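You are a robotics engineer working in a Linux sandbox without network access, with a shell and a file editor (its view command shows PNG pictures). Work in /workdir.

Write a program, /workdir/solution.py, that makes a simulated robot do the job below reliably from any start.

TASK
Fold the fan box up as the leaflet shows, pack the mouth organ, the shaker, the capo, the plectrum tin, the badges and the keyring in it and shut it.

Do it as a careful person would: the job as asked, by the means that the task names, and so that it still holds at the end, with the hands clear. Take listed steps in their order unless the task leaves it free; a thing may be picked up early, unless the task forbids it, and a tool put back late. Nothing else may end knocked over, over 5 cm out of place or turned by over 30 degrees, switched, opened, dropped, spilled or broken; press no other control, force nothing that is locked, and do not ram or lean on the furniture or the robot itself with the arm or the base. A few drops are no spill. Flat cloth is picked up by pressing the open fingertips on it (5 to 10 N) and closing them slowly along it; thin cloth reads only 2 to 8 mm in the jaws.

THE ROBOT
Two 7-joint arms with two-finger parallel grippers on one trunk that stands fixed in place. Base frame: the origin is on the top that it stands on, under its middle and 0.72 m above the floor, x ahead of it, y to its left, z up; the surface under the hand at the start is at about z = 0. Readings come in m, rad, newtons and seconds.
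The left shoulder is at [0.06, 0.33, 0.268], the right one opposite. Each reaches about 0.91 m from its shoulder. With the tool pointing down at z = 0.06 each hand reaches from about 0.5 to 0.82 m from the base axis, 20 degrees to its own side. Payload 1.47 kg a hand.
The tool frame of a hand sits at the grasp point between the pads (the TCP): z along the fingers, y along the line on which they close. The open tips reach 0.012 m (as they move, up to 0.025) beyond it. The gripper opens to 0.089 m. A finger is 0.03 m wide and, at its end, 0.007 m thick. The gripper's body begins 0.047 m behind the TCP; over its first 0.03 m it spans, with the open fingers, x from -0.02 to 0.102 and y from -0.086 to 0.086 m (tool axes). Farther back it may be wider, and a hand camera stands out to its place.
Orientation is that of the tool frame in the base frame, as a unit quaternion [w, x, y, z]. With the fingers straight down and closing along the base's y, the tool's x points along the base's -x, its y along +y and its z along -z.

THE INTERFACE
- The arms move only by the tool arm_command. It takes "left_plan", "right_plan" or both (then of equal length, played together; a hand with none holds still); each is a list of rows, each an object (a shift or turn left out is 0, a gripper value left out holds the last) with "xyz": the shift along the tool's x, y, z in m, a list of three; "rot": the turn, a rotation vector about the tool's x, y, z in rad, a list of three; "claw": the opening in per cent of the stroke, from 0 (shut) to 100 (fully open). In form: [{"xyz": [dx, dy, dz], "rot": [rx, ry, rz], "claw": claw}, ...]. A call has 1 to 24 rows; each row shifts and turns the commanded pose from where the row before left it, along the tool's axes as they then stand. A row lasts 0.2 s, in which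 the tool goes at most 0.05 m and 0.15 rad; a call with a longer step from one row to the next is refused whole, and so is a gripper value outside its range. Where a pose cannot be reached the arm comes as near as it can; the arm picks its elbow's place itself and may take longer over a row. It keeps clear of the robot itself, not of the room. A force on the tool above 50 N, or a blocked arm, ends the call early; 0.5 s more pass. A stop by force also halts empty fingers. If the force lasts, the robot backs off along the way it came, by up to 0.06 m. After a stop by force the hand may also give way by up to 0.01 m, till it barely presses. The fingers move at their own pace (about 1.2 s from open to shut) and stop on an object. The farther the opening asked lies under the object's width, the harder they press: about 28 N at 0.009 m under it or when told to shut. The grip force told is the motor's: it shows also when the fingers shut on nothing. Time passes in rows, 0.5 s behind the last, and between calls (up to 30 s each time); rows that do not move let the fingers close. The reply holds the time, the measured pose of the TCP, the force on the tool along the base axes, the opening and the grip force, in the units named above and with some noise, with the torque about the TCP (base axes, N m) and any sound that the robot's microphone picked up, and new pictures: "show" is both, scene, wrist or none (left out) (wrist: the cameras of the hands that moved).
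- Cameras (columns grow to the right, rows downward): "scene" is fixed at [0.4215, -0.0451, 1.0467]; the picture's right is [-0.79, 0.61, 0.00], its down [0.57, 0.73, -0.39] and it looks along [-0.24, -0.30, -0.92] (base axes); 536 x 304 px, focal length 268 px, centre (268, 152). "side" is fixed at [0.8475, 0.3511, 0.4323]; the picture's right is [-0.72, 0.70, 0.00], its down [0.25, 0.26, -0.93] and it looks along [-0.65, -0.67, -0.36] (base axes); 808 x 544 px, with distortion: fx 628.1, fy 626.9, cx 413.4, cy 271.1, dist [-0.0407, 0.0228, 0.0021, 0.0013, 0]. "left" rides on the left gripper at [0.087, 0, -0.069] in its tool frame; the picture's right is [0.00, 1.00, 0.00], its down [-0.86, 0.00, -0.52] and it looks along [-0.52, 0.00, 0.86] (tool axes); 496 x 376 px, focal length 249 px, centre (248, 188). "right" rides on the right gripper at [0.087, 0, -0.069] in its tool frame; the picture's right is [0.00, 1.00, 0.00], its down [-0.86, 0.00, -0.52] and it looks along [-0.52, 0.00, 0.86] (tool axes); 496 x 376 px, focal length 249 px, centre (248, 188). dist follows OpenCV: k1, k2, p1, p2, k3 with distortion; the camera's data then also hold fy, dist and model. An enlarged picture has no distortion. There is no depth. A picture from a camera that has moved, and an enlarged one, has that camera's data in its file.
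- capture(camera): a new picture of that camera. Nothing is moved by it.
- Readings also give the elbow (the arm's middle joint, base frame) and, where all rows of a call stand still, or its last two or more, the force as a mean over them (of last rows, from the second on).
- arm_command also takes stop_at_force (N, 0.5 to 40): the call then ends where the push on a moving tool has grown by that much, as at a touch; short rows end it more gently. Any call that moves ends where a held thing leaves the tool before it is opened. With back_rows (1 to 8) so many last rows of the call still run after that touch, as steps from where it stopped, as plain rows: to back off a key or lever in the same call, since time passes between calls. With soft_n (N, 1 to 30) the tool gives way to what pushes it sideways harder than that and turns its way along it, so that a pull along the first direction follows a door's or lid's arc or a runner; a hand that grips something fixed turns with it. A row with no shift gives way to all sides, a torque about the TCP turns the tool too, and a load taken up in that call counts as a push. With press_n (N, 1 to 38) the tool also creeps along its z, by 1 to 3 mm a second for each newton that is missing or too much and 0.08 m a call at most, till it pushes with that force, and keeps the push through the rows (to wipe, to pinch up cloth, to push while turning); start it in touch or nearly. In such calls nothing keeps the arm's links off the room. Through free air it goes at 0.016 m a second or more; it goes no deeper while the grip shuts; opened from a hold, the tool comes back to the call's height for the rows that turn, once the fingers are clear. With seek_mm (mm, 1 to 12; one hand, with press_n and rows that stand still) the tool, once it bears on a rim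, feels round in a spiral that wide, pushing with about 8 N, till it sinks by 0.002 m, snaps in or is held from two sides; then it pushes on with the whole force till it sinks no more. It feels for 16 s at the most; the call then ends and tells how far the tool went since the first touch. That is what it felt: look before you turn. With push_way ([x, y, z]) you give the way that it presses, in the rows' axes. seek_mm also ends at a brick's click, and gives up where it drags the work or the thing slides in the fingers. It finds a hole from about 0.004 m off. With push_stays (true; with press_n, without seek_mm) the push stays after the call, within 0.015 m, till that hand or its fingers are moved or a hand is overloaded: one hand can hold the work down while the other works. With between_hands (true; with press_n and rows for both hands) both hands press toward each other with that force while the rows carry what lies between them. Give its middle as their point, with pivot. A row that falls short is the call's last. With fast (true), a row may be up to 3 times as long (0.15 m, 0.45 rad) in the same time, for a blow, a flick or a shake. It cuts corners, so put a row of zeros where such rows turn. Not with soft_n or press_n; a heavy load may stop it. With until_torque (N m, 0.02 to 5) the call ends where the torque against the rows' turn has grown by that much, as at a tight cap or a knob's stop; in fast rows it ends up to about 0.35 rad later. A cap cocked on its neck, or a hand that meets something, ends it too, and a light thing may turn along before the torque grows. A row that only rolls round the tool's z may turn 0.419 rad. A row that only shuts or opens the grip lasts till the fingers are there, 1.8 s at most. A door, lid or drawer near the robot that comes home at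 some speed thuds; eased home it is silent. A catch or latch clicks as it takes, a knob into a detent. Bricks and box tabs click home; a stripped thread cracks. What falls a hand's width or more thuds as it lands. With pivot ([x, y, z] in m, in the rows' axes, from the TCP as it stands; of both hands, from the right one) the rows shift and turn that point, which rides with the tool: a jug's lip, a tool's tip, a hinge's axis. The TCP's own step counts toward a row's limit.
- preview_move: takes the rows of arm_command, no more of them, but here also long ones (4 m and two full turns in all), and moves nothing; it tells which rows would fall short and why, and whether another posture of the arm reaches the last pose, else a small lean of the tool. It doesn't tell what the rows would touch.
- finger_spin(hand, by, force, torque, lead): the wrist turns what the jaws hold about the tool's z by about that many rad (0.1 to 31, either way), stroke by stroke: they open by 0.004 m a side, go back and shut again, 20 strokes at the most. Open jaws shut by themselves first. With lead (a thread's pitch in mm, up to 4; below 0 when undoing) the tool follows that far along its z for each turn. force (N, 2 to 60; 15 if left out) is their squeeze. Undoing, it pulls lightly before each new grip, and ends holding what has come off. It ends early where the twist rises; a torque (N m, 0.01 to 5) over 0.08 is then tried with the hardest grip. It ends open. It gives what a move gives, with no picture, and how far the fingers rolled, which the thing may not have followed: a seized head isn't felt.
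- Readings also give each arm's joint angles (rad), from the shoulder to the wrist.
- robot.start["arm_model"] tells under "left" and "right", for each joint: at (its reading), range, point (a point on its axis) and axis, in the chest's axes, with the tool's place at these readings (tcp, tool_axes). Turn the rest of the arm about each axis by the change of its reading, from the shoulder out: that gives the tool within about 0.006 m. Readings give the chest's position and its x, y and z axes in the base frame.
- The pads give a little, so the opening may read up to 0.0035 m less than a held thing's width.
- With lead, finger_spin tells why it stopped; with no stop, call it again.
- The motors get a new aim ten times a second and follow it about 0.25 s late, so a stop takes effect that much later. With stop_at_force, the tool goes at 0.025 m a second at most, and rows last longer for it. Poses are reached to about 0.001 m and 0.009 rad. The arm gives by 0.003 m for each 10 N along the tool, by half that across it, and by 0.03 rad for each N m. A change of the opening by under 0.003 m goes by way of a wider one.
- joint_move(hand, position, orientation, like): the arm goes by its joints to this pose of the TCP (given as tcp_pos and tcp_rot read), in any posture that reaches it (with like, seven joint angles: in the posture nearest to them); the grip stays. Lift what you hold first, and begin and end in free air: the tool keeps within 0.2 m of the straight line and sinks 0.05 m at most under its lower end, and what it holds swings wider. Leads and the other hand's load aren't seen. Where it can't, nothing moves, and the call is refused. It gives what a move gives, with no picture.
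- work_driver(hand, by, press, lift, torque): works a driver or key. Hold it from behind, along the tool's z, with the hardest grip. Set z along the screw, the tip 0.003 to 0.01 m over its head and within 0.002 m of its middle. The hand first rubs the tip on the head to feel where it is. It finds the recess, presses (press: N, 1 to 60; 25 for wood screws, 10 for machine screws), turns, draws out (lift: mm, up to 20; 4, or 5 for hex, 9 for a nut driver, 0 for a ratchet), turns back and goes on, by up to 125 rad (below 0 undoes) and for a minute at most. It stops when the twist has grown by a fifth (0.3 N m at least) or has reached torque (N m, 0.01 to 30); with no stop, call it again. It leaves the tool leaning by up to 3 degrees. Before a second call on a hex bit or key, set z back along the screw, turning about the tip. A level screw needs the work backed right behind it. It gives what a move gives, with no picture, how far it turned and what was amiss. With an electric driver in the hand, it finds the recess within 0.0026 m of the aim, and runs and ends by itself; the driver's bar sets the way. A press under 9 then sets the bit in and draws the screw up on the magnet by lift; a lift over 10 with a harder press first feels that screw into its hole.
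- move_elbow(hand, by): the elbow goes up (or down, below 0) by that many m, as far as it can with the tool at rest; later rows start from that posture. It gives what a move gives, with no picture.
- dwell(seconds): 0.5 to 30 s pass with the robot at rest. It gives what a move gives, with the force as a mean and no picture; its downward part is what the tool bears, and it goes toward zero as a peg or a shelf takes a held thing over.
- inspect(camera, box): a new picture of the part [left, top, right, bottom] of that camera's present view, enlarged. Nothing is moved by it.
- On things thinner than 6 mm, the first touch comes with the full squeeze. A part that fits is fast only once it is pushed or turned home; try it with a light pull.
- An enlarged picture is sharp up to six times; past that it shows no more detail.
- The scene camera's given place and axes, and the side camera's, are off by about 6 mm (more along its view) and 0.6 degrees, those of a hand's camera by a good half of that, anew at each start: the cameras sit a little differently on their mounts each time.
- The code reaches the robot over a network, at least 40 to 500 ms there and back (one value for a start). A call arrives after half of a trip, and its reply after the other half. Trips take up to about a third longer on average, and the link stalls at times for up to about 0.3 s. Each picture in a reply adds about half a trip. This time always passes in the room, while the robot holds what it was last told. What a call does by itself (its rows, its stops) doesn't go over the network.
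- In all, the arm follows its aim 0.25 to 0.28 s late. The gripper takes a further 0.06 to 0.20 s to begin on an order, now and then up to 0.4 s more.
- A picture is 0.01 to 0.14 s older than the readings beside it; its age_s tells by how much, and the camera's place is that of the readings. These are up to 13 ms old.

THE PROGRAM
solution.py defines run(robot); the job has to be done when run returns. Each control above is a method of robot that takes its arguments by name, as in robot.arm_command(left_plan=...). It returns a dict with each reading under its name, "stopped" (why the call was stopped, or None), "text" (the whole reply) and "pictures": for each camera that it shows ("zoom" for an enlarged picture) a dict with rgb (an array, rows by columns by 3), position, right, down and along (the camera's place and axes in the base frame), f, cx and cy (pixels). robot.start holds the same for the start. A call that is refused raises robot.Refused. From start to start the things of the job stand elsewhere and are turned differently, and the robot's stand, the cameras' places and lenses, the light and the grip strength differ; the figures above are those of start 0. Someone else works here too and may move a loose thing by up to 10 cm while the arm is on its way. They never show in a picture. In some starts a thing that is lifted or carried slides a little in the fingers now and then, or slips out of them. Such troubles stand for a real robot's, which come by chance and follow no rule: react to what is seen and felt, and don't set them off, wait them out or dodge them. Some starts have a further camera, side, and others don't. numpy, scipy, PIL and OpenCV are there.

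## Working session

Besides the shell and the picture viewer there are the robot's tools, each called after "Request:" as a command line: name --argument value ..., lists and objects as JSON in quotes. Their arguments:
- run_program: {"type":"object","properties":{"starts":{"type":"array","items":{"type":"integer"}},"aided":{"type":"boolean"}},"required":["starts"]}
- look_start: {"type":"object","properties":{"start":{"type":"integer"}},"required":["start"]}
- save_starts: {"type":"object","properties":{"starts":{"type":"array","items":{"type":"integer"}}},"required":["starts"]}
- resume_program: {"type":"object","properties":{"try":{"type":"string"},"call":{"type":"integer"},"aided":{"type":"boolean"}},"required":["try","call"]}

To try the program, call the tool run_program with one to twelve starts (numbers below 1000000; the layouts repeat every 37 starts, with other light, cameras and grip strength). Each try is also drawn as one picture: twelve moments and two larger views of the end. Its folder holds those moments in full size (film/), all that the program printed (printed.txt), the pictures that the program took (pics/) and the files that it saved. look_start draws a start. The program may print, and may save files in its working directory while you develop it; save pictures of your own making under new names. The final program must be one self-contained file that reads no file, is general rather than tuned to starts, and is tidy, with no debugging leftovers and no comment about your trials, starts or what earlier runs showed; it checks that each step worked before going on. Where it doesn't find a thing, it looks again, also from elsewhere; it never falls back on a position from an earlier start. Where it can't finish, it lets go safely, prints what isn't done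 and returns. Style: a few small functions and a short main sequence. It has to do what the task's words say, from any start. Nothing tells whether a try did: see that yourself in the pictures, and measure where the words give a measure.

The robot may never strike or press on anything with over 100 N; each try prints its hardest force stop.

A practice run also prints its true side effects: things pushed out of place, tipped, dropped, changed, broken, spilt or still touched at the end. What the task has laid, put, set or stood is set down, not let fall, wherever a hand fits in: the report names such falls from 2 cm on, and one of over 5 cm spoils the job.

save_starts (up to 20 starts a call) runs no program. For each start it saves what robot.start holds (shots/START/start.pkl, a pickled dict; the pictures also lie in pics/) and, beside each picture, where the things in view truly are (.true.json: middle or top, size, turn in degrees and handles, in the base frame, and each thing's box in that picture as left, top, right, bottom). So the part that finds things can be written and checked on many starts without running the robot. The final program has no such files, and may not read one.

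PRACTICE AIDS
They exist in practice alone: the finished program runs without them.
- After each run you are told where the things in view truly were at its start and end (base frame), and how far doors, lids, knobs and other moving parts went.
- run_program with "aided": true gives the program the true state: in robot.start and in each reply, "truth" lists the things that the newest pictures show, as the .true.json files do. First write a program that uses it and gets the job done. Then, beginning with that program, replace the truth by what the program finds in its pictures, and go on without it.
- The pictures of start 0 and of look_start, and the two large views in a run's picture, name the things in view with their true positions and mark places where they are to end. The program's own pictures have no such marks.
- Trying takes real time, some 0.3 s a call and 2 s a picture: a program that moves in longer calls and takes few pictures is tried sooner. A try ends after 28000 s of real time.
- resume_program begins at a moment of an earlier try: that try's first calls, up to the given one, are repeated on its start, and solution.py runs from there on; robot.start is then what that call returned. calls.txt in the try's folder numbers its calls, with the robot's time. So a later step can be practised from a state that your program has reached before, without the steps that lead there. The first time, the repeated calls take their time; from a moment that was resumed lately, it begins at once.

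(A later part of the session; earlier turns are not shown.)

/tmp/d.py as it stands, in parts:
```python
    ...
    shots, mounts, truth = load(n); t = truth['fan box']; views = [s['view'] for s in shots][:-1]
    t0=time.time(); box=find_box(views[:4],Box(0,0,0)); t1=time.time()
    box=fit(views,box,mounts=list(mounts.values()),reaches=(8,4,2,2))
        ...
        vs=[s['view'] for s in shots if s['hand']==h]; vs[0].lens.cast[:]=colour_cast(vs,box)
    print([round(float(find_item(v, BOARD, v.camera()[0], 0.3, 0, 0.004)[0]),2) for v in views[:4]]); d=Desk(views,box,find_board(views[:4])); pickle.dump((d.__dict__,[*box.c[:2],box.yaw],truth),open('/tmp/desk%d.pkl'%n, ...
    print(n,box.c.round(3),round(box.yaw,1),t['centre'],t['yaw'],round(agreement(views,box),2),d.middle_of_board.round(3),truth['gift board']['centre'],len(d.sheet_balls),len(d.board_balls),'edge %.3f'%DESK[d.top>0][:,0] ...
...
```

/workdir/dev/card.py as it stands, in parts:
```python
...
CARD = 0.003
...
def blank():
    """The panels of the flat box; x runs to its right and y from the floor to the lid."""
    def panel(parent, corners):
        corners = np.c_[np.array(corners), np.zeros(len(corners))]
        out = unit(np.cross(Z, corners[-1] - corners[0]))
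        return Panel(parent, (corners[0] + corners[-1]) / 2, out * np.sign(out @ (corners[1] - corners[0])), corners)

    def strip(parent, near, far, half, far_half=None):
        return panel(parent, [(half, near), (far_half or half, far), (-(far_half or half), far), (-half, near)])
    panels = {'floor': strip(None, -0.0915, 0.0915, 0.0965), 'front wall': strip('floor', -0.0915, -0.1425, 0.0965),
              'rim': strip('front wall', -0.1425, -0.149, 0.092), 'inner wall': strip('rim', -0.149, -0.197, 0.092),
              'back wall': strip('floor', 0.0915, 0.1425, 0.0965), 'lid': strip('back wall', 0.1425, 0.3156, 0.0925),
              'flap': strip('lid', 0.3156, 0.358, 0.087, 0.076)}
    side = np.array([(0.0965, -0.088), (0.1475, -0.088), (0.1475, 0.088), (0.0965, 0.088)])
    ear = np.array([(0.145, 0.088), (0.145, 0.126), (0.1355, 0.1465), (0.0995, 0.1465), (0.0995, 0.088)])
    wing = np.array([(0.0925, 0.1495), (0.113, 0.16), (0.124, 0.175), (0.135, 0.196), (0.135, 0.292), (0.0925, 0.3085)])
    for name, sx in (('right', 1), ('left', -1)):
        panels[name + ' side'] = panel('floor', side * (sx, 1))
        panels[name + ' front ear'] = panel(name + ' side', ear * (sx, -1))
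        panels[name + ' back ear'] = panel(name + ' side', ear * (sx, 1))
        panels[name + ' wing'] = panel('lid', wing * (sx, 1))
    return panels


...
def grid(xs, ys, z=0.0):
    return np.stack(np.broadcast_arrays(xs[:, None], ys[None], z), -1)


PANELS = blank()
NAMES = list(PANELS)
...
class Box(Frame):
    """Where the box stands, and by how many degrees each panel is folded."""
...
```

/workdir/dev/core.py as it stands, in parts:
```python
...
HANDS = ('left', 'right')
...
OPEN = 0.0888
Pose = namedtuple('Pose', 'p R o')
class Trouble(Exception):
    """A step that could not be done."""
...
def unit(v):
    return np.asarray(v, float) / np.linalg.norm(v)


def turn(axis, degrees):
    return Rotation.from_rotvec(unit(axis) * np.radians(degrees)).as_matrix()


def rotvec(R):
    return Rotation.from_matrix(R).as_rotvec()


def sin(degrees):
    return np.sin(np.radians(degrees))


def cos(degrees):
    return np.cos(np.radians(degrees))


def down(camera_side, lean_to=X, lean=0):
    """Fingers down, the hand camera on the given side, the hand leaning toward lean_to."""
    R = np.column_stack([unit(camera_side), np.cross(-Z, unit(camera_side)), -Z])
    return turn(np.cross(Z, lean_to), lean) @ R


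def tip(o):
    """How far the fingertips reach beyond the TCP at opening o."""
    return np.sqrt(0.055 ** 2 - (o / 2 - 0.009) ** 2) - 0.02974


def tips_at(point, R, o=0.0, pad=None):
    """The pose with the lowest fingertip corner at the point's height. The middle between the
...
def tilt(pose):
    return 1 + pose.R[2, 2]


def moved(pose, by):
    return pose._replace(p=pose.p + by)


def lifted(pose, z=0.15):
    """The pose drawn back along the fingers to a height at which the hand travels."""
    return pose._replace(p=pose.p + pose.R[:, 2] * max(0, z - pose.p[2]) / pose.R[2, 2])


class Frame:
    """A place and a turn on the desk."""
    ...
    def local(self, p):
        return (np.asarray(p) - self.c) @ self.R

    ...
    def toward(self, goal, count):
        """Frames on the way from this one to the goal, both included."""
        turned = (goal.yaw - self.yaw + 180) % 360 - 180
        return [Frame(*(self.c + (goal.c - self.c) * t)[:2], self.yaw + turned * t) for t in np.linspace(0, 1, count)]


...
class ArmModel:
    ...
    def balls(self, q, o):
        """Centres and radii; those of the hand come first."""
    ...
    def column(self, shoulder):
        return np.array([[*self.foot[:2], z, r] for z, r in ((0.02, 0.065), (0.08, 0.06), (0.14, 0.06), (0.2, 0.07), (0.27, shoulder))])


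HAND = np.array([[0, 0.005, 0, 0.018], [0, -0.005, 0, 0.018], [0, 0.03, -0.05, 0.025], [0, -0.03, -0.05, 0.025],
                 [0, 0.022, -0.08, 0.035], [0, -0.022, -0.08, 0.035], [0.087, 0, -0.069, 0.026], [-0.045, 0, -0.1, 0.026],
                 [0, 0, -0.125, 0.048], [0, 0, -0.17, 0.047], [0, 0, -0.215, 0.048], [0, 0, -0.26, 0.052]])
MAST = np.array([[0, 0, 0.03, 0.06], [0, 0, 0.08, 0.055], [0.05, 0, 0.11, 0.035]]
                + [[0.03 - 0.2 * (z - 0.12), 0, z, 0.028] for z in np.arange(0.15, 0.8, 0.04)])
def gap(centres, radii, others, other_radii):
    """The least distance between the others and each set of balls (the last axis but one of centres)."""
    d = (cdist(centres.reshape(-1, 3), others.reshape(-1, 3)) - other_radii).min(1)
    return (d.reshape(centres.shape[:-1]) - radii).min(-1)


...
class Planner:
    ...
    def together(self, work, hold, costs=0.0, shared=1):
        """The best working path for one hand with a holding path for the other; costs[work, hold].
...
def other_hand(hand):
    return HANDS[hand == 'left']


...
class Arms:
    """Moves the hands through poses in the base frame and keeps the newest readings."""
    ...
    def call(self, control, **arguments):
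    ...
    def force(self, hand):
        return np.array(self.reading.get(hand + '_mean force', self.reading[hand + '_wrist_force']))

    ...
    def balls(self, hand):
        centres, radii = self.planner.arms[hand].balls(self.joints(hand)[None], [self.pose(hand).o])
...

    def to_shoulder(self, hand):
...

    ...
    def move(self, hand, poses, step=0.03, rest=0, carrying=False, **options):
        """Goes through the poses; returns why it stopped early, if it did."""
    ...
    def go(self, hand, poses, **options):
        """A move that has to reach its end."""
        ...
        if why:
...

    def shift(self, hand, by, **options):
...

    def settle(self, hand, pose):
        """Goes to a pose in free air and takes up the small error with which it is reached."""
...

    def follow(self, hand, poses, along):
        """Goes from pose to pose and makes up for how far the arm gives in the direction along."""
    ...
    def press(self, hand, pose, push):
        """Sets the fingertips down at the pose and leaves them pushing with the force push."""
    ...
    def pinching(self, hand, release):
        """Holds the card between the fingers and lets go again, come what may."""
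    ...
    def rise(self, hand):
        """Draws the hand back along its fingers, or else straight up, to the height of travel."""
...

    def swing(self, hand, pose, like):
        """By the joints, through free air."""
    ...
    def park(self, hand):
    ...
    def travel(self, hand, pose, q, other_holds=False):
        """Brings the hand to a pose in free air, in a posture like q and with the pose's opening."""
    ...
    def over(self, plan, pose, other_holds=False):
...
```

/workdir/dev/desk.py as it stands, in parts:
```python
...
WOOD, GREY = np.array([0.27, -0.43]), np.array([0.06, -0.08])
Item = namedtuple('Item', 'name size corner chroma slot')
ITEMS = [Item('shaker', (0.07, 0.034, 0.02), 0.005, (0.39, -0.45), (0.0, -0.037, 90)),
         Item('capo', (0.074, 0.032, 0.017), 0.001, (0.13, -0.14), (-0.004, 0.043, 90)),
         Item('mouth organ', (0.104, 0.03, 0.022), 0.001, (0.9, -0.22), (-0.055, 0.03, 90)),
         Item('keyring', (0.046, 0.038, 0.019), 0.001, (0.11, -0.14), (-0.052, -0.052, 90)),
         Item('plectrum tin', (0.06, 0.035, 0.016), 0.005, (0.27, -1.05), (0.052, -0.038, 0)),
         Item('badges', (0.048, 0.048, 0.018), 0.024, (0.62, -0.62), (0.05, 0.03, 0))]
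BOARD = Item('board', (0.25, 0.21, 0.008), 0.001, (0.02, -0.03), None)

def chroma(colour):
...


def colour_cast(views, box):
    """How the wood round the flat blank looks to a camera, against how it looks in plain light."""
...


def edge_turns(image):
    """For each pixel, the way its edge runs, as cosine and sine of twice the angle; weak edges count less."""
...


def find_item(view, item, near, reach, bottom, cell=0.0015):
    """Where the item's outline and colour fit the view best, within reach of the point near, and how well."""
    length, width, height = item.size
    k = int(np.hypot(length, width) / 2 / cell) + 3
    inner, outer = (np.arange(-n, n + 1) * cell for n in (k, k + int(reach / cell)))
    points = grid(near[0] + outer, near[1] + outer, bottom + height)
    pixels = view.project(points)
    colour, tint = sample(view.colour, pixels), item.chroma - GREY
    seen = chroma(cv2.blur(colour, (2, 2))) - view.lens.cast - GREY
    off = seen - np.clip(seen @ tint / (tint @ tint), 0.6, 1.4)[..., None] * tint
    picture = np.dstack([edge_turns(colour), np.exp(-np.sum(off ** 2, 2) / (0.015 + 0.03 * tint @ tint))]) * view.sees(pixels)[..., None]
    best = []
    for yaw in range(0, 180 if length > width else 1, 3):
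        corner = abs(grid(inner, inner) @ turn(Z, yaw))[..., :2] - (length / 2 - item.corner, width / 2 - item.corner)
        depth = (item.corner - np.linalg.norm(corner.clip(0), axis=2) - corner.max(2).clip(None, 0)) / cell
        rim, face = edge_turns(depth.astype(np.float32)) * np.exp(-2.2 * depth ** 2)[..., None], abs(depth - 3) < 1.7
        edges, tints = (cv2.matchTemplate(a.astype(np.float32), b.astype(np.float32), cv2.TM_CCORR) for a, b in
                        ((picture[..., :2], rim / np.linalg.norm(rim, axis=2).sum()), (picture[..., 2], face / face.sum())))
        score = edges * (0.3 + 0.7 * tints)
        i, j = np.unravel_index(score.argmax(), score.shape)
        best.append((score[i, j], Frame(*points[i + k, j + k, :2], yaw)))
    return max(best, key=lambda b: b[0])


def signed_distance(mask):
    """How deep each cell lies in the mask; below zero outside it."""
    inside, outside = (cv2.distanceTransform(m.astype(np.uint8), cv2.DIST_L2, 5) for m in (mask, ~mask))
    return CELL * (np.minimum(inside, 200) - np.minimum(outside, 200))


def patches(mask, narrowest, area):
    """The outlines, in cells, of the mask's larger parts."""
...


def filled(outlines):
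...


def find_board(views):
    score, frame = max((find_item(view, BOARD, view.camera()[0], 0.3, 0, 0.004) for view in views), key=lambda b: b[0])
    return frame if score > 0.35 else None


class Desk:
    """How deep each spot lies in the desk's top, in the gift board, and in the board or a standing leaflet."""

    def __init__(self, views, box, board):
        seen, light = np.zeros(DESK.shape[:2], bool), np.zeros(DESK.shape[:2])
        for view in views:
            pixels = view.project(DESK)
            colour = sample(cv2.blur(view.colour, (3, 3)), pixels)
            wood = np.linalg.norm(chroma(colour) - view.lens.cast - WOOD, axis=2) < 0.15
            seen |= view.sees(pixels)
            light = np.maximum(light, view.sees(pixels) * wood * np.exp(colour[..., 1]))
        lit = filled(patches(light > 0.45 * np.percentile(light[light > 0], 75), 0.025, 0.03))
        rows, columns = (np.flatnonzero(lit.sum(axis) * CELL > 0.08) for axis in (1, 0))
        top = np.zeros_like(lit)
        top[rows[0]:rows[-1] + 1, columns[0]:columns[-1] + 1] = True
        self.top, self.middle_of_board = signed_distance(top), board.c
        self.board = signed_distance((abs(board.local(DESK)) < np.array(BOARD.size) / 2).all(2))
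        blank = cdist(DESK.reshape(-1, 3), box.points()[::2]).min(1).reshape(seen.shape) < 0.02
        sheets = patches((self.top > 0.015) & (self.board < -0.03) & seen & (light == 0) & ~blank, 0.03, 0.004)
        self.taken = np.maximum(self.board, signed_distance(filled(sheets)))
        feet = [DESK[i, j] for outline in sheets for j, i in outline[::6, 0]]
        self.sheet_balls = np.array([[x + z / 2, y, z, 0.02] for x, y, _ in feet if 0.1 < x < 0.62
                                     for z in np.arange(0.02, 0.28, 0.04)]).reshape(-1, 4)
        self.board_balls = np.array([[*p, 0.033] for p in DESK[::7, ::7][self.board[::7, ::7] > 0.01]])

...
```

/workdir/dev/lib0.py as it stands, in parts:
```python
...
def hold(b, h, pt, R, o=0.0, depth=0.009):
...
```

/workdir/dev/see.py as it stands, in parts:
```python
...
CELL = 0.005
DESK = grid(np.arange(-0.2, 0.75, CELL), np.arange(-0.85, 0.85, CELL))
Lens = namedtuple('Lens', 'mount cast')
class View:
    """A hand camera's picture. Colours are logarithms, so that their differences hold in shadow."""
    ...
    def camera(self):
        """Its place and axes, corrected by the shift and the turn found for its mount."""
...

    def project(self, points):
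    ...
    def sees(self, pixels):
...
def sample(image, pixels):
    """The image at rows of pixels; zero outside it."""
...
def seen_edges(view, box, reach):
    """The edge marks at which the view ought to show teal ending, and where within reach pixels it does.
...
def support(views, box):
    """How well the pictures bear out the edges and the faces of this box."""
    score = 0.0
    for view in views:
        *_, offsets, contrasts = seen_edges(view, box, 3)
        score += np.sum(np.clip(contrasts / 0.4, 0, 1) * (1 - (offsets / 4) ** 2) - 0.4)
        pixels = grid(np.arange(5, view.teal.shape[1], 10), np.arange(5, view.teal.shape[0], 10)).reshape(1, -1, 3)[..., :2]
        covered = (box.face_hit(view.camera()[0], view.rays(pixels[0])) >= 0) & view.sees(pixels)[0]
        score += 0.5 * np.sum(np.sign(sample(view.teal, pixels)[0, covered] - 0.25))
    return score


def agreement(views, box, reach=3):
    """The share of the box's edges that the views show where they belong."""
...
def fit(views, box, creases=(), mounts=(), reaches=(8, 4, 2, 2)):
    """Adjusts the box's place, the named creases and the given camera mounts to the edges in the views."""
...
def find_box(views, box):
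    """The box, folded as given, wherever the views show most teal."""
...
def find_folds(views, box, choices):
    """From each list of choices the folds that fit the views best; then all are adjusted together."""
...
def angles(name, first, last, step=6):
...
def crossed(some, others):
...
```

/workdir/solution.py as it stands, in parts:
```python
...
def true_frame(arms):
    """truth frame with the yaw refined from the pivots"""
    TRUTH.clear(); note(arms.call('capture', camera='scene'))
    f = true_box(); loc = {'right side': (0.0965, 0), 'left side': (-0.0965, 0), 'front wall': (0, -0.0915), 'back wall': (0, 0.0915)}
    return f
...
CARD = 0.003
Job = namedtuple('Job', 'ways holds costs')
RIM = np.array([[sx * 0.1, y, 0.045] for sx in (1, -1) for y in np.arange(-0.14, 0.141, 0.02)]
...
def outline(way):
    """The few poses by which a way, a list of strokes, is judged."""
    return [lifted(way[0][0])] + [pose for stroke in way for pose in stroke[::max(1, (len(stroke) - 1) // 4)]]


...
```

View /tmp/desk.png

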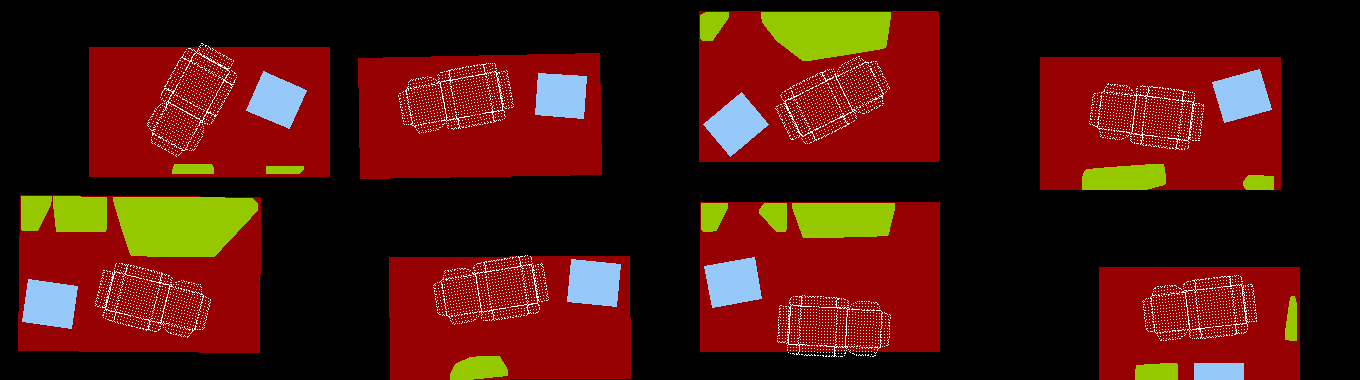

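```bash
cd /workdir; python3 - <<'E'
s=open('/workdir/dev/desk.py').read()
s=s.replace("BOARD = Item('board', (0.25, 0.21, 0.008), 0.001, (0.02, -0.03), None)","BOARD = (0.25, 0.21, 0.008)")
s=s[:s.index("def find_item(")]+'''def rectangle(size, corner, yaw, steps):
    """How deep the points of a square grid lie in a rectangle with round corners."""
    beyond = abs(grid(steps, steps) @ turn(Z, yaw))[..., :2] - np.array(size[:2]) / 2 + corner
    return corner - np.linalg.norm(beyond.clip(0), axis=2) - beyond.max(2).clip(None, 0)


def mean_under(image, stencil):
    weight = np.linalg.norm(np.atleast_3d(stencil), axis=2).sum()
    return cv2.matchTemplate(image.astype(np.float32), (stencil / weight).astype(np.float32), cv2.TM_CCORR)


def best_match(scores, points):
    """The highest of the scores, which are given for each turn, and the frame at which it is reached."""
    yaw = max(scores, key=lambda yaw: scores[yaw].max())
    i, j = np.add(np.unravel_index(scores[yaw].argmax(), scores[yaw].shape), (len(points) - len(scores[yaw])) // 2)
    return scores[yaw].max(), Frame(*points[i, j, :2], yaw)


def find_item(view, item, near, reach, bottom, cell=0.0015):
    """How well, and where within reach of the point near, the item's outline and colour fit the view best."""
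    k = int(np.hypot(*item.size[:2]) / 2 / cell) + 3
    inner, outer = (np.arange(-n, n + 1) * cell for n in (k, k + int(reach / cell)))
    points = grid(near[0] + outer, near[1] + outer, bottom + item.size[2])
    pixels = view.project(points)
    colour, clear, tint = sample(view.colour, pixels), view.sees(pixels), item.chroma - GREY
    seen = chroma(cv2.blur(colour, (2, 2))) - view.lens.cast - GREY
    off = seen - np.clip(seen @ tint / (tint @ tint), 0.6, 1.4)[..., None] * tint
    edges, alike = edge_turns(colour) * clear[..., None], np.exp(-np.sum(off ** 2, 2) / (0.015 + 0.03 * tint @ tint)) * clear
    scores = {}
    for yaw in range(0, 180 if item.size[0] > item.size[1] else 1, 3):
        depth = rectangle(item.size, item.corner, yaw, inner) / cell
        rim = edge_turns(depth.astype(np.float32)) * np.exp(-2.2 * depth ** 2)[..., None]
        scores[yaw] = mean_under(edges, rim) * (0.3 + 0.7 * mean_under(alike, abs(depth - 3) < 1.7))
    return best_match(scores, points)


def find_board(wood, other):
    """A patch of the board's size with wood all round it."""
    depths = {yaw: rectangle(BOARD, 0, yaw, np.arange(-36, 37) * CELL) for yaw in range(0, 180, 3)}
    score, board = best_match({yaw: mean_under(other, depth > 0) * mean_under(wood, abs(depth + 0.012) < 0.008)
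                               for yaw, depth in depths.items()}, DESK)
    if score < 0.4:
        raise Trouble('the board with the gifts is not to be seen')
    return board


'''+s[s.index("def signed_distance("):]
s=s.replace(s[s.index("def find_board(views)"):s.index("class Desk:")],"")
s=s.replace("def __init__(self, views, box, board):","def __init__(self, views, box):")
old=s[s.index("        self.top, self.middle"):s.index("        self.taken =")]
new='''        other = seen & (light == 0) & (cdist(DESK.reshape(-1, 3), box.points()[::2]).min(1).reshape(seen.shape) > 0.02)
        board = find_board(light > 0, other)
        self.top, self.middle_of_board = signed_distance(top), board.c
        self.board = signed_distance((abs(board.local(DESK)) < np.array(BOARD) / 2).all(2))
        sheets = patches(other & (self.top > 0.015) & (self.board < -0.03), 0.03, 0.004)
'''
s=s.replace(old,new)
s=s.replace("""    if score < 0.4:""","""    print(score)
    if score < 0.4:""")
open('/workdir/dev/desk.py','w').write(s)
s=open('/workdir/dev/see.py').read()
s=s.replace("np.arange(-0.2, 0.75, CELL), np.arange(-0.85, 0.85, CELL)","np.arange(-0.25, 0.75, CELL), np.arange(-0.9, 0.9, CELL)")
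open('/workdir/dev/see.py','w').write(s)
s=open('/tmp/d.py').read()
s=s.replace("print([round(float(find_item(v, BOARD, v.camera()[0], 0.3, 0, 0.004)[0]),2) for v in views[:4]]); d=Desk(views,box,find_board(views[:4]));","d=Desk(views,box);").replace("box=find_box(views[:4],Box(0,0,0))","box=Box(*t['centre'][:2],t['yaw'])")
open('/tmp/d.py','w').write(s)
E
OMP_NUM_THREADS=1 python3 /tmp/d.py; sed -i '/^    print(score)$/d' dev/desk.py
```

```text
0.8352318
0 [ 0.315 -0.146  0.   ] 61.1 [0.315, -0.147, 0.002] 61.0 0.96 [ 0.245 -0.535  0.   ] [0.245, -0.533, 0.004] 0 37 edge 0.510 0.0 2.6
0.86123025
2 [0.267 0.19  0.   ] 10.5 [0.267, 0.189, 0.002] 11.0 0.96 [ 0.265 -0.26   0.   ] [0.265, -0.264, 0.004] 0 36 edge 0.465 0.0 1.9
0.87606704
4 [0.216 0.154 0.   ] -153.7 [0.215, 0.153, 0.002] -154.0 0.96 [0.12 0.56 0.  ] [0.123, 0.56, 0.004] 287 36 edge 0.670 0.0 2.2
0.8670793
8 [0.159 0.135 0.   ] -7.2 [0.159, 0.137, 0.002] -7.0 0.95 [ 0.265 -0.265  0.   ] [0.265, -0.264, 0.004] 0 36 edge 0.460 0.0 1.8
0.8780581
10 [0.211 0.159 0.   ] 166.1 [0.21, 0.159, 0.002] 166.0 0.95 [0.175 0.59  0.   ] [0.174, 0.591, 0.004] 336 36 edge 0.645 0.0 2.1
0.84673953
11 [0.256 0.014 0.   ] 9.2 [0.255, 0.014, 0.002] 9.0 0.97 [ 0.28  -0.425  0.   ] [0.277, -0.427, 0.004] 0 33 edge 0.410 0.0 2.0
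0.9132094
15 [0.066 0.158 0.   ] 177.0 [0.068, 0.158, 0.002] 177.0 0.93 [0.28  0.575 0.   ] [0.281, 0.578, 0.004] 210 36 edge 0.670 0.0 2.0
0.92036223
18 [ 0.161 -0.131  0.   ] 6.7 [0.163, -0.13, 0.002] 7.0 0.96 [ 0.105 -0.6    0.   ] [0.107, -0.6, 0.004] 0 36 edge 0.360 0.0 3.2
```

View /tmp/desk.png

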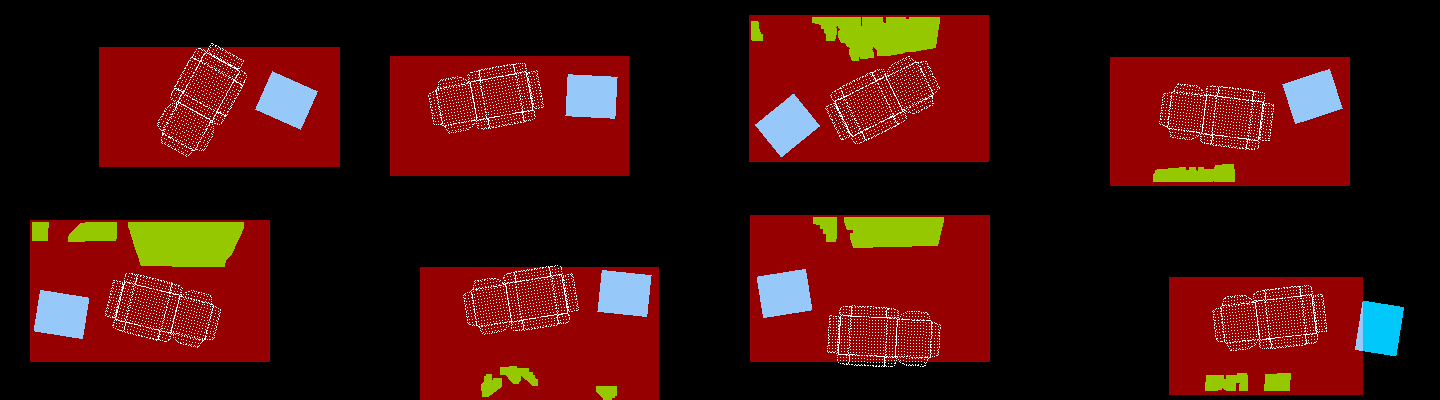

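```bash
cd /workdir; python3 - <<'E'
s=open('/workdir/dev/desk.py').read()
s=s.replace("""        sheets = patches(other & (self.top > 0.015) & (self.board < -0.03), 0.03, 0.004)
        self.taken = np.maximum(self.board, signed_distance(filled(sheets)))
        feet = [DESK[i, j] for outline in sheets for j, i in outline[::6, 0]]
""","""        sheets = filled([cv2.convexHull(c) for c in patches(other & (self.top > 0.015) & (self.board < -0.03), 0.02, 0.008)])
        self.taken = np.maximum(self.board, signed_distance(sheets))
        feet = [DESK[i, j] for outline in patches(sheets, CELL, 0) for j, i in outline[::6, 0]]
""")
open('/workdir/dev/desk.py','w').write(s)
E
cat > dev/bench.py <<'E'


# ---------------------------------------------------------------- looking and making room

LENS = np.array([0.087, 0, -0.069])
Job = namedtuple('Job', 'ways holds costs', defaults=((), 0.0))
Step = namedtuple('Step', 'name panel plan act done choices', defaults=((),))


def view_poses(target, eye, o=None):
    """Poses of a hand whose camera looks from eye, clear of the fingers, at the target."""
    ray = unit(target - eye)
    aim = Rotation.from_rotvec(np.cross(ray, Z)).as_matrix()
    turns = [aim @ down(side, -side, 22) for side in (turn(Z, heading) @ X for heading in range(0, 360, 30))]
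    return [Pose(eye - R @ LENS, R, o) for R in turns]


def alone(poses):
    return [[pose._replace(o=OPEN)] for pose in poses]


class Bench:
    """The robot at the desk, with what it knows of the desk, the box and the gifts."""

    def __init__(self, robot):
        self.arms, self.box, self.desk, self.places = Arms(robot), Box(0, 0, 0), None, {}
        self.planner = self.arms.planner
        self.lenses = {hand: Lens(np.zeros(6), np.zeros(2)) for hand in HANDS}

    def picture(self, hand):
        robot = [MAST] + [part for h in HANDS for part in (self.arms.balls(h), self.planner.arms[h].column(0.07))]
        return View(self.arms.call('capture', camera=hand)['pictures'][hand], self.lenses[hand], np.vstack(robot))

    def view_from_above(self, target, height, hands=HANDS):
        poses = [pose for d in (0, 0.06) for pose in view_poses(target, target + [d, 0, height], OPEN)]
        plan = self.planner.alone(alone(poses), np.repeat([0, 0.005], 12), hands)
        self.arms.travel(plan.hand, poses[plan.index], plan.q)
        return self.picture(plan.hand)

    def overview(self, x):
        views = []
        for hand, side in zip(HANDS, (1, -1)):
            views += [self.view_from_above(np.array([x, side * y, 0]), 0.5, [hand]) for y in (0.58, 0.33, 0.05)]
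            self.arms.park(hand)
        return views

    def views_of_box(self, avoid=()):
        """One picture from either hand, with the box lengthwise in it, and turned away from the views to avoid."""
        middle = self.box.points().mean(0) * [1, 1, 0]
        above = np.array([max(middle[0], 0.2), middle[1], self.arms.height + 0.18])
        sides = [[pose for d in (0, 0.08) for pose in view_poses(middle, above + [d, y, 0])] for y in (0.14, -0.14)]
        costs = [np.array([0.01 * abs(pose.R[:, 1] @ self.box.R[:, 0]) + 0.02 * tilt(pose) for pose in poses]) for poses in sides]
        for view, poses, cost in zip(avoid, sides, costs):
            cost += [0.01 * pose.R[:, 1] @ view.picture['right'] for pose in poses]
        plans = self.planner.together(*map(alone, sides), np.add.outer(*costs))
        for hand in HANDS:
            self.arms.rise(hand)
        for plan, poses in zip(plans, sides):
            self.arms.travel(plan.hand, poses[plan.index], plan.q)
        return [self.picture(plan.hand) for plan in plans]

    def survey(self):
        """Finds the flat box, learns from it how the cameras sit and tint, and maps the desk."""
        for hand in HANDS:
            self.arms.shift(hand, (0.38 - self.arms.aim[hand].p[2]) * Z, step=0.04)
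        for hand in HANDS:
            self.arms.park(hand)
        views = []
        for x in (0.28, 0.4, 0.2):
            views += self.overview(x)
            self.box = find_box(views, self.box)
            if agreement(views, self.box, 6) > 0.6:
                break
        else:
            raise Trouble('the flat box is not to be seen')
        self.arms.height = 0.2
        near = self.views_of_box()
        views += near + self.views_of_box(near)
        self.box = fit(views, self.box, mounts=[lens.mount for lens in self.lenses.values()], reaches=(12, 8, 4, 2, 2))
        for lens in self.lenses.values():
            lens.cast[:] = colour_cast([view for view in views if view.lens is lens], self.box)
        self.desk = Desk(views, self.box)
        self.know(self.box)

    def know(self, box):
        self.box, self.arms.height = box, max(0.15, box.points()[:, 2].max() + 0.07)
        self.planner.things = np.vstack([self.desk.sheet_balls, self.desk.board_balls])

    def look(self, choices=()):
        """Finds the box again: first where it ought to be, then anywhere in view, then all over the desk."""
        views = self.views_of_box()
        box = find_folds(views, self.box, choices)
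        for wide in (False, True):
            if agreement(views, box) < 0.6:
                views = views + self.overview(0.3) if wide else views
                box = max(box, find_folds(views, find_box(views, self.box), choices), key=partial(support, views))
        if agreement(views, box) < 0.45:
            raise Trouble('the box is not to be seen')
        self.know(box)

    def approach(self, plan, pose):
        """Brings the hand over the pose and makes sure that the box is still where it was."""
        self.arms.over(plan, pose)
        if agreement([self.picture(plan.hand)], self.box, 5) < 0.35:
            raise Trouble('the box has been moved')

    def plan(self, job, frame):
        """The working and the holding hand's plans for a job, were the box at this frame."""
        paths = [[frame.pose(pose) for pose in outline(way)] for way in job.ways]
        costs = np.array([0.03 * tilt(path[1]) + self.at_brink(path[2]) for path in paths])
        if not job.holds:
            return self.planner.alone(paths, costs + job.costs), None
        holds = [frame.pose(pose) for pose in job.holds]
        loose = self.desk.depth(self.desk.top, [pose.p for pose in holds]) < 0.025
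        return self.planner.together(paths, [[lifted(pose), pose] for pose in holds],
                                     job.costs + np.add.outer(costs, loose + 0.03 * np.array([tilt(pose) for pose in holds])))

    def at_brink(self, pose):
        """Whether a fingertip that is set on the desk might catch on its edge."""
        tips = pose.p + np.array([[0, side * pose.o / 2, tip(pose.o)] for side in (1, -1)]) @ pose.R.T
        lowest = tips[tips[:, 2].argmin()]
        return bool(lowest[2] < 0.012 and -0.02 < self.desk.depth(self.desk.top, lowest) < 0.025)

    def leeway(self, frame):
        """How far the box at this frame is from tipping off the desk, from other things, and from the robot's feet."""
        points = frame.point(self.box.local(self.box.points()[::3]))
        corners = self.desk.depth(self.desk.top, frame.point(PANELS['floor'].corners))
        middles = self.desk.depth(self.desk.top, [frame.c, points.mean(0)])
        feet = cdist(points[:, :2], [(0, 0)] + [arm.foot[:2] for arm in self.planner.arms.values()]).min(0) - (0.045, 0.065, 0.065)
        return np.array([min(corners.min() + 0.04, middles.min() - 0.045), -self.desk.depth(self.desk.taken, points).max() - 0.012, feet.min()])

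    def station(self, steps, patience):
        """A place to which the box can be slid and at which the arms have room for all these steps."""
        grips, now = slide_grips(self.box), np.minimum(self.leeway(self.box) - (0.003, 0.003, 0.015), 0)
        frames = [Frame(x, y, self.box.yaw + turned) for x in np.arange(0.18, 0.41, 0.02) for y in np.arange(-0.28, 0.29, 0.04)
                  for turned in (range(-110, 111, 10) if walls(self.box) else [0])]
        focus = np.mean([PANELS[step.panel].hinge for step in steps], 0) * 0.7
        frames.sort(key=lambda f: np.linalg.norm((f.point(focus) - 0.35 * X) * (1, 0.5, 0)) + 0.3 * apart(f, self.box))
        tried = []
        for frame in frames:
            if any(apart(frame, other) < 0.045 - room for room, other in tried) or self.leeway(frame).min() < 0:
                continue
            if all((self.leeway(between) >= now).all() for between in self.box.toward(frame, 9)[1:-1]):
                room = 1.0
                for plan in [step.plan for step in steps] + [lambda bench, goal: plan_slide(bench, grips, goal)]:
                    room = min(room, plan(self, frame)[0].room) if room > 0 else room
                tried.append((max(room, 0), frame))
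                if room > 0.02 or len(tried) > patience:
                    break
        room, frame = max(tried, key=lambda t: t[0], default=(0, None))
        return frame if room > ROOM else None

    def make_room(self, steps):
        """Slides the box to where the first of the steps, and if it can be the next ones too, can be done."""
        goal = len(steps) > 1 and self.station(steps[:3], 15) or self.station(steps[:1], 100)
        if not goal:
            raise Trouble('there is no place at which the arms have room for the %s' % steps[0].name)
        slide(self, slide_grips(self.box), goal)


ROOM = 0.008


def apart(frame, other):
    return np.linalg.norm(frame.c - other.c) + 0.003 * abs(frame.yaw - other.yaw)


def outline(way):
    """The few poses by which a way, a list of strokes, is judged."""
    return [lifted(way[0][0])] + [pose for stroke in way for pose in stroke[::max(1, (len(stroke) - 1) // 4)]]


def walls(box):
    """The walls that stand upright enough to be taken hold of."""
    return [name for name in ('right side', 'left side') if box[name] > 70] + ['front wall'] * (box['rim'] + box['inner wall'] > 160)


def wall_grips(names):
    return [Pose(PANELS[name].hinge - 0.003 * (name == 'front wall') * out + 0.052 * Z, turn(out, slant) @ down(camera * np.cross(Z, out)), 0.05)
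            for name in names for out in [PANELS[name].out] for camera in (1, -1) for slant in (0, -20, 20)]


def slide_grips(box):
    """The box is moved by a wall or, while it has none, by fingertips pressed on the middle of the blank."""
    return wall_grips(walls(box)) or holds([(0, 0.06)], X, np.ones((1, 3)))


def plan_slide(bench, grips, goal):
    paths = [[frame.pose(grip) for frame in bench.box.toward(goal, 13)] for grip in grips]
    plan = bench.planner.alone([outline([path]) for path in paths], 0.03 * np.array([tilt(grip) for grip in grips]))
    return plan, paths[plan.index]


def slide(bench, grips, goal):
    arms, (plan, path) = bench.arms, plan_slide(bench, grips, goal)
    arms.park(other_hand(plan.hand))
    bench.approach(plan, path[0])
    if walls(bench.box):
        arms.go(plan.hand, path[0])
        with arms.pinching(plan.hand, path[0].o):
            arms.go(plan.hand, [pose._replace(o=0) for pose in path[1:]])
    else:
        arms.press(plan.hand, path[0], -10 * Z)
        arms.shift(plan.hand, goal.c - bench.box.c, step=0.008)
    bench.box = bench.box.at(goal)
E
cat > dev/fold.py <<'E'


# ---------------------------------------------------------------- folding

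RIM = np.array([[sx * 0.1, y, 0.045] for sx in (1, -1) for y in np.arange(-0.14, 0.141, 0.02)]
               + [[sx * 0.0925, y, 0.04] for sx in (1, -1) for y in np.arange(0.18, 0.31, 0.02)]
               + [[sx * x, sy * 0.088, 0.047] for sx in (1, -1) for sy in (1, -1) for x in (0.045, 0.065, 0.085)])
BACK = np.array([[x, 0.0915, z] for x in np.arange(-0.09, 0.091, 0.03) for z in np.arange(0.04, 0.23, 0.03)])


def clears(pose, upright):
    """Whether knuckles, body and camera of the hand stay off these points of upright card."""
    return gap(pose.p + HAND[2:8, :3] @ pose.R.T, HAND[2:8, 3], upright, 0.005) > 0


def holds(points, away, upright=RIM):
    """Poses of shut fingertips on the card at the points, leaning roughly away from the work."""
    leans = [(away, 12), (away, 30)] + [(turn(Z, a) @ away, 30) for a in (-90, -45, 45, 90)]
    poses = [tips_at(np.r_[point[:2], CARD], down(turn(Z, a) @ X, *lean))
             for point in points for a in (0, 90, 180, 270) for lean in leans]
    return [pose for pose in poses if clears(pose, upright)]


def hold_and_reach(bench, job, push=-14 * Z):
    """One hand holds the card down; the other comes over the start of its way, which is returned."""
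    arms, box, (work, hold) = bench.arms, bench.box, bench.plan(job, bench.box)
    way = [[box.pose(pose) for pose in stroke] for stroke in job.ways[work.index]]
    if hold:
        pose = box.pose(job.holds[hold.index])
        bench.approach(hold, pose)
        arms.press(hold.hand, pose, box.R @ push)
        arms.over(work, way[0][0], other_holds=True)
    else:
        arms.park(other_hand(work.hand))
        bench.approach(work, way[0][0])
    return work.hand, way


def round_crease(first, last, r, last_r=None, out=0.0, z=0.0):
    """Pairs of distance out from a crease and height, on an arc round it."""
    return [(r * cos(a) + out, r * sin(a) + z) for r, a in zip(np.linspace(r, last_r or r, 9), np.linspace(first, last, 9))]


def scoop_job(name, width, along, inside, bend, o=0.05, first=32):
    """A pad meets the edge of a flat panel, lifts it by friction and bends it upright. Then the shut
    fingertips lay it over and take it down by its free edge."""
    hinge, out = PANELS[name].hinge, PANELS[name].out
    lift = [((width - 0.008) * cos(a), (width - 0.008) * sin(a)) for a in range(0, first + 1, 8)]
    sweep = [(width + 0.011, 0.025)] + round_crease(70, 128, width - 0.011, out=0.009, z=0.001)
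    sweep += [(width * cos(a) + 0.004, width * sin(a) - 0.0005) for a in (131, 141, 152, 163)]

    def way(start, R):
        strokes = [[tips_at(start + out * d + Z * z, R, o, out) for d, z in stroke]
                   for stroke in ([(width + 0.009, 0.006), (width + 0.009, 0)], lift, bend)]
        return strokes + [[tips_at(start + out * d + Z * z, R) for d, z in sweep]] * name.endswith(('side', 'wing'))
    side = np.cross(Z, out)
    starts = [hinge + abs(side) * s for s in along]
    ways = [way(start, turn(out, slant) @ down(camera * side, out, 6)) for start in starts for camera in (1, -1) for slant in (0, -25, 25)]
    poses = [holds([start - out * d for d in inside], -out) for start in starts]
    in_line = np.equal.outer(np.arange(len(ways)) // 6, [k for k, some in enumerate(poses) for _ in some])
    return Job(ways, sum(poses, []), np.where(in_line, 0, 1))


def push_edge(arms, hand, start, pose, inward, newtons):
    """Sets the pad on the desk and pushes it against the card's edge; returns how far past the pose it had to go."""
    idle, extra, sink = arms.force(hand), 0.0, 0.0025
    arms.go(hand, moved(start, -sink * Z), step=0.002, rest=2)
    if arms.pose(hand).p[2] < start.p[2] - 0.0015:
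        sink = 0.0005
        arms.go(hand, moved(start, -sink * Z))
    sink += 0.0002 * newtons * max(0, inward @ arms.to_shoulder(hand))
    for _ in range(4):
        arms.go(hand, moved(pose, inward * extra - sink * Z), step=0.004, rest=2)
        missing = newtons + (arms.force(hand) - idle) @ inward
        if missing < 2:
            break
        extra += min(missing / 1500, 0.005)
    return extra if missing < newtons / 2 else None


def lift_edge(arms, hand, hover, desk, lift, inward, newtons):
    """A first short lift leaves the edge off the desk, so that the pad can then take it from lower down."""
    for _ in range(5):
        arms.settle(hand, hover)
        idle = arms.force(hand)
        extra = push_edge(arms, hand, desk, lift[0], inward, newtons)
        if extra is None:
            arms.shift(hand, 0.01 * Z)
            continue
        arms.go(hand, [moved(pose, inward * extra) for pose in lift[1:]], step=0.008, rest=2)
        lifting = (idle - arms.force(hand)) @ inward > 1.5
        arms.go(hand, [moved(lift[-1], -0.03 * inward), moved(hover, 0.02 * Z - 0.005 * inward)])
        if lifting:
            return extra
    raise Trouble('the pad slips off the edge of the card')


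def lay_over(arms, hand, sweep, out):
    """Card springs back by half, so the panel is bent as far as it goes."""
    arms.go(hand, [lifted(arms.aim[hand], 0.09), lifted(sweep[0], 0.09)._replace(o=None)])
    arms.grip(hand, 0)
    arms.go(hand, sweep[:-4])
    arms.follow(hand, sweep[-4:], out)
    for _ in range(4):
        if arms.force(hand)[2] < 13:
            arms.shift(hand, -0.003 * Z + 0.001 * arms.to_shoulder(hand), step=0.003, rest=2)
    arms.go(hand, moved(sweep[-4], 0.03 * Z - 0.01 * out), step=0.012)


def scoop(bench, job, name, newtons=17):
    arms, angle, out = bench.arms, bench.box[name], PANELS[name].out
    hand, ((hover, desk), lift, bend, *sweep) = hold_and_reach(bench, job, newtons * (0.35 * out - 1.8 * Z))
    inward = bench.box.R @ -out
    if angle < 38 or not sweep:
        extra = lift_edge(arms, hand, hover, desk, lift, inward, newtons) if angle < 8 else 0.004
        arms.go(hand, hover)
        arms.go(hand, [desk, moved(bend[0], inward * extra / 2)], step=0.005)
        arms.go(hand, [moved(pose, inward * extra / 2) for pose in bend[1:]], step=0.015, rest=2)
        arms.go(hand, [bend[-2], bend[-3]])
    if sweep:
        lay_over(arms, hand, sweep[0], -inward)
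    arms.rise(hand)


def against(point, push, R, off=0.0):
    """Shut fingertips at the back of an upright panel through the point, to be pushed that way."""
    thick = abs(push @ R[:, 0]) * 0.015 + abs(push @ R[:, 1]) * 0.01 + max(0, -push @ R[:, 2]) * (0.052 - point[2])
    return tips_at(point - push * (thick + CARD / 2 + off), R)


def ear_job(name):
    """Shut fingertips sweep an upright ear round its crease."""
    sx, sy = np.sign(PANELS[name].hinge[:2])

    def at(R, angle, off=0.0):
        along, across = sy * Y * cos(angle) - sx * X * sin(angle), -sx * X * cos(angle) - sy * Y * sin(angle)
        return against(np.array([sx * 0.0965, sy * 0.088, 0.015]) + along * 0.04, across, R, off)
    turns = [down(turn(Z, a) @ X, *lean) for a in (0, 90, 180, 270)
             for lean in [(X, 0)] + [(turn(Z, b) @ X, 20) for b in (0, 90, 180, 270)]]
    ways = [[[at(R, -65, 0.006)] + [at(R, angle) for angle in np.linspace(-45, 165, 20)]] for R in turns if R[2, 0] > -0.1]
    points = [(-sx * x, -sy * y) for x in (-0.03, 0.03) for y in (0.03, 0.115)]
    return Job(ways, holds(points, unit([-0.5 * sx, -sy, 0])))


def fold_ear(bench, job, name):
    hand, (sweep,) = hold_and_reach(bench, job)
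    bench.arms.go(hand, sweep + sweep[:10:-2])
    bench.arms.rise(hand)


def on_creases(start, lengths, angles, s, off):
    """The point s along the last panel and off outside it, in a chain of three creases from the floor's edge at start."""
    turned = np.cumsum([*angles, -90])
    y, z = np.array([*lengths, s, off]) @ np.column_stack([cos(turned), sin(turned)])
    return np.array([0, start + np.sign(start) * y, CARD / 2 + z])


def on_front(wall, rim, inner, s):
    return on_creases(-0.0915, (0.051, 0.0065), (wall, rim, inner), s, 0)


def on_lid(wall, lid, flap, s, off=0.0):
    return on_creases(0.0915, (0.051, 0.1731), (wall, lid, flap), s, off)


def leaning(camera, slant, lean):
    """Fingers that close along the box's y, slanted toward its side and leaning toward its front."""
    return turn(X, lean) @ turn(Y, slant) @ down(camera * X)


def finger_at(point, side, R, o):
    """The pose with the tip of the finger toward the box's front (side -1) or back (side 1) at the point."""
    return Pose(point - R @ [0, side * np.sign(R[1, 1]) * o / 2, tip(o)], R, o)


def curl_job():
    """The hand holds the inner wall and takes the three front creases through these angles."""
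    states = ((42, 17, 5), (35, 35, 20), (28, 55, 32), (25, 65, 39), (22, 75, 45))
    return Job([[[Pose(on_front(*state, 0.043), leaning(camera, slant, 90 - sum(state)), 0.07) for state in states]]
                for camera in (1, -1) for slant in (0, -20, 20)])


def curl(bench, job, name):
    hand, (path,) = hold_and_reach(bench, job)
    bench.arms.go(hand, path[0])
    with bench.arms.pinching(hand, 0.05):
        bench.arms.go(hand, [pose._replace(o=0) for pose in path[1:] + path[-2:0:-1]])
    bench.arms.rise(hand)


def square_job(name):
    return Job([[[moved(grip, -0.008 * Z)] * 2] for grip in wall_grips([name])])


def square(bench, job, name):
    """A pinch leaves the side upright."""
    hand, ((grip, _),) = hold_and_reach(bench, job)
    bench.arms.go(hand, grip)
    with bench.arms.pinching(hand, grip.o):
        bench.squared.add(name)
    bench.arms.rise(hand)


def lock_job():
    """The outer fingertip stands the wall up while the inner one rolls the inner wall over the ears and down."""
    reach = [(0.105, 0.035, 50, 0.05), (0.05, 0.04, 50, 0.05), (0.022, 0.045, 50, 0.05)]
    roll = [(0.004, 0.046 - 0.001 * k, 50 - 10 * k, 0.05 - 0.0036 * k) for k in range(6)]
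    roll += [(0.003, z, 0, o) for z, o in ((0.037, 0.028), (0.033, 0.025), (0.028, 0.024), (0.022, 0.024), (0.016, 0.024))]
    pinch = [(0.009, 0.02, -10, 0.03), (0.009, 0.02, -10, 0.014)]
    ways = [[[finger_at(np.array([0, -0.0915 - d, z]), -1, leaning(camera, slant, lean), o) for d, z, lean, o in stroke]
             for stroke in (reach, roll, pinch)] for camera in (1, -1) for slant in (0, -12, 12)]
    return Job(ways, holds([(x, y) for x in (-0.03, 0.03) for y in (0.04, 0.115)], Y))


def lock(bench, job, name):
    """Rolls the front over the ears, pinches the inner wall home and presses the rim till the tabs click."""
    arms, box, (hand, (reach, roll, pinch)) = bench.arms, bench.box, hold_and_reach(bench, job)
    if 'front wall' not in walls(box):
        arms.heard.clear()
        arms.go(hand, reach)
        arms.follow(hand, roll, box.R @ Y)
    arms.go(hand, pinch[0])
    arms.rise(other_hand(hand))
    arms.go(hand, [Pose((pinch[0].p + pinch[1].p) / 2, pinch[1].R, 0.02), pinch[1]], rest=2)
    with arms.pinching(hand, 0.03):
        rim = Pose(box.point([0, -0.086, 0.055]) - pinch[1].R[:, 2] * tip(0), pinch[1].R, 0)
    arms.go(hand, lifted(pinch[1], 0.1)._replace(o=0.03))
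    arms.grip(hand, 0)
    arms.press(hand, rim, -12 * Z)
    arms.rise(hand)


def back_job():
    """Held by its flap, the lid has its crease broken and then draws the back wall up."""
    states = [(0, 0, 0), (1, 12, 4), (2, 24, 8), (3, 36, 12), (15, 28, 12), (30, 20, 14), (45, 14, 18), (60, 12, 25),
              (74, 10, 32), (87, 10, 40), (96, 10, 46)]
    ways = [[[Pose(on_lid(wall, lid, 90 + lean - wall - lid, 0.042), leaning(camera, slant, lean), 0) for wall, lid, lean in states]]
            for camera in (1, -1) for slant in (0, -20, 20)]
    return Job(ways, holds([(x, y) for x in (-0.035, 0.035) for y in (0, 0.025)], -Y, np.vstack([RIM, BACK])))


def raise_back(bench, job, name):
    arms, (hand, (path,)) = bench.arms, hold_and_reach(bench, job, -20 * Z)
    arms.grip(hand, 0.085)
    arms.go(hand, moved(path[0], bench.box.R @ [0, 0.012, 0])._replace(o=0.085))
    arms.go(hand, path[0]._replace(o=0.03), step=0.003)
    arms.height = 0.29
    with arms.pinching(hand, 0.085):
        arms.go(hand, path[1:], step=0.012, rest=2)
        arms.go(hand, path[-2:5:-1], step=0.02)
    arms.rise(hand)
E
cat > dev/pack.py <<'E'


# ---------------------------------------------------------------- packing

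def bottom_at(bench, point):
    """The height of what a thing at this point lies on."""
    on_card = cdist([point[:2]], bench.box.points()[:, :2]).min() < 0.012
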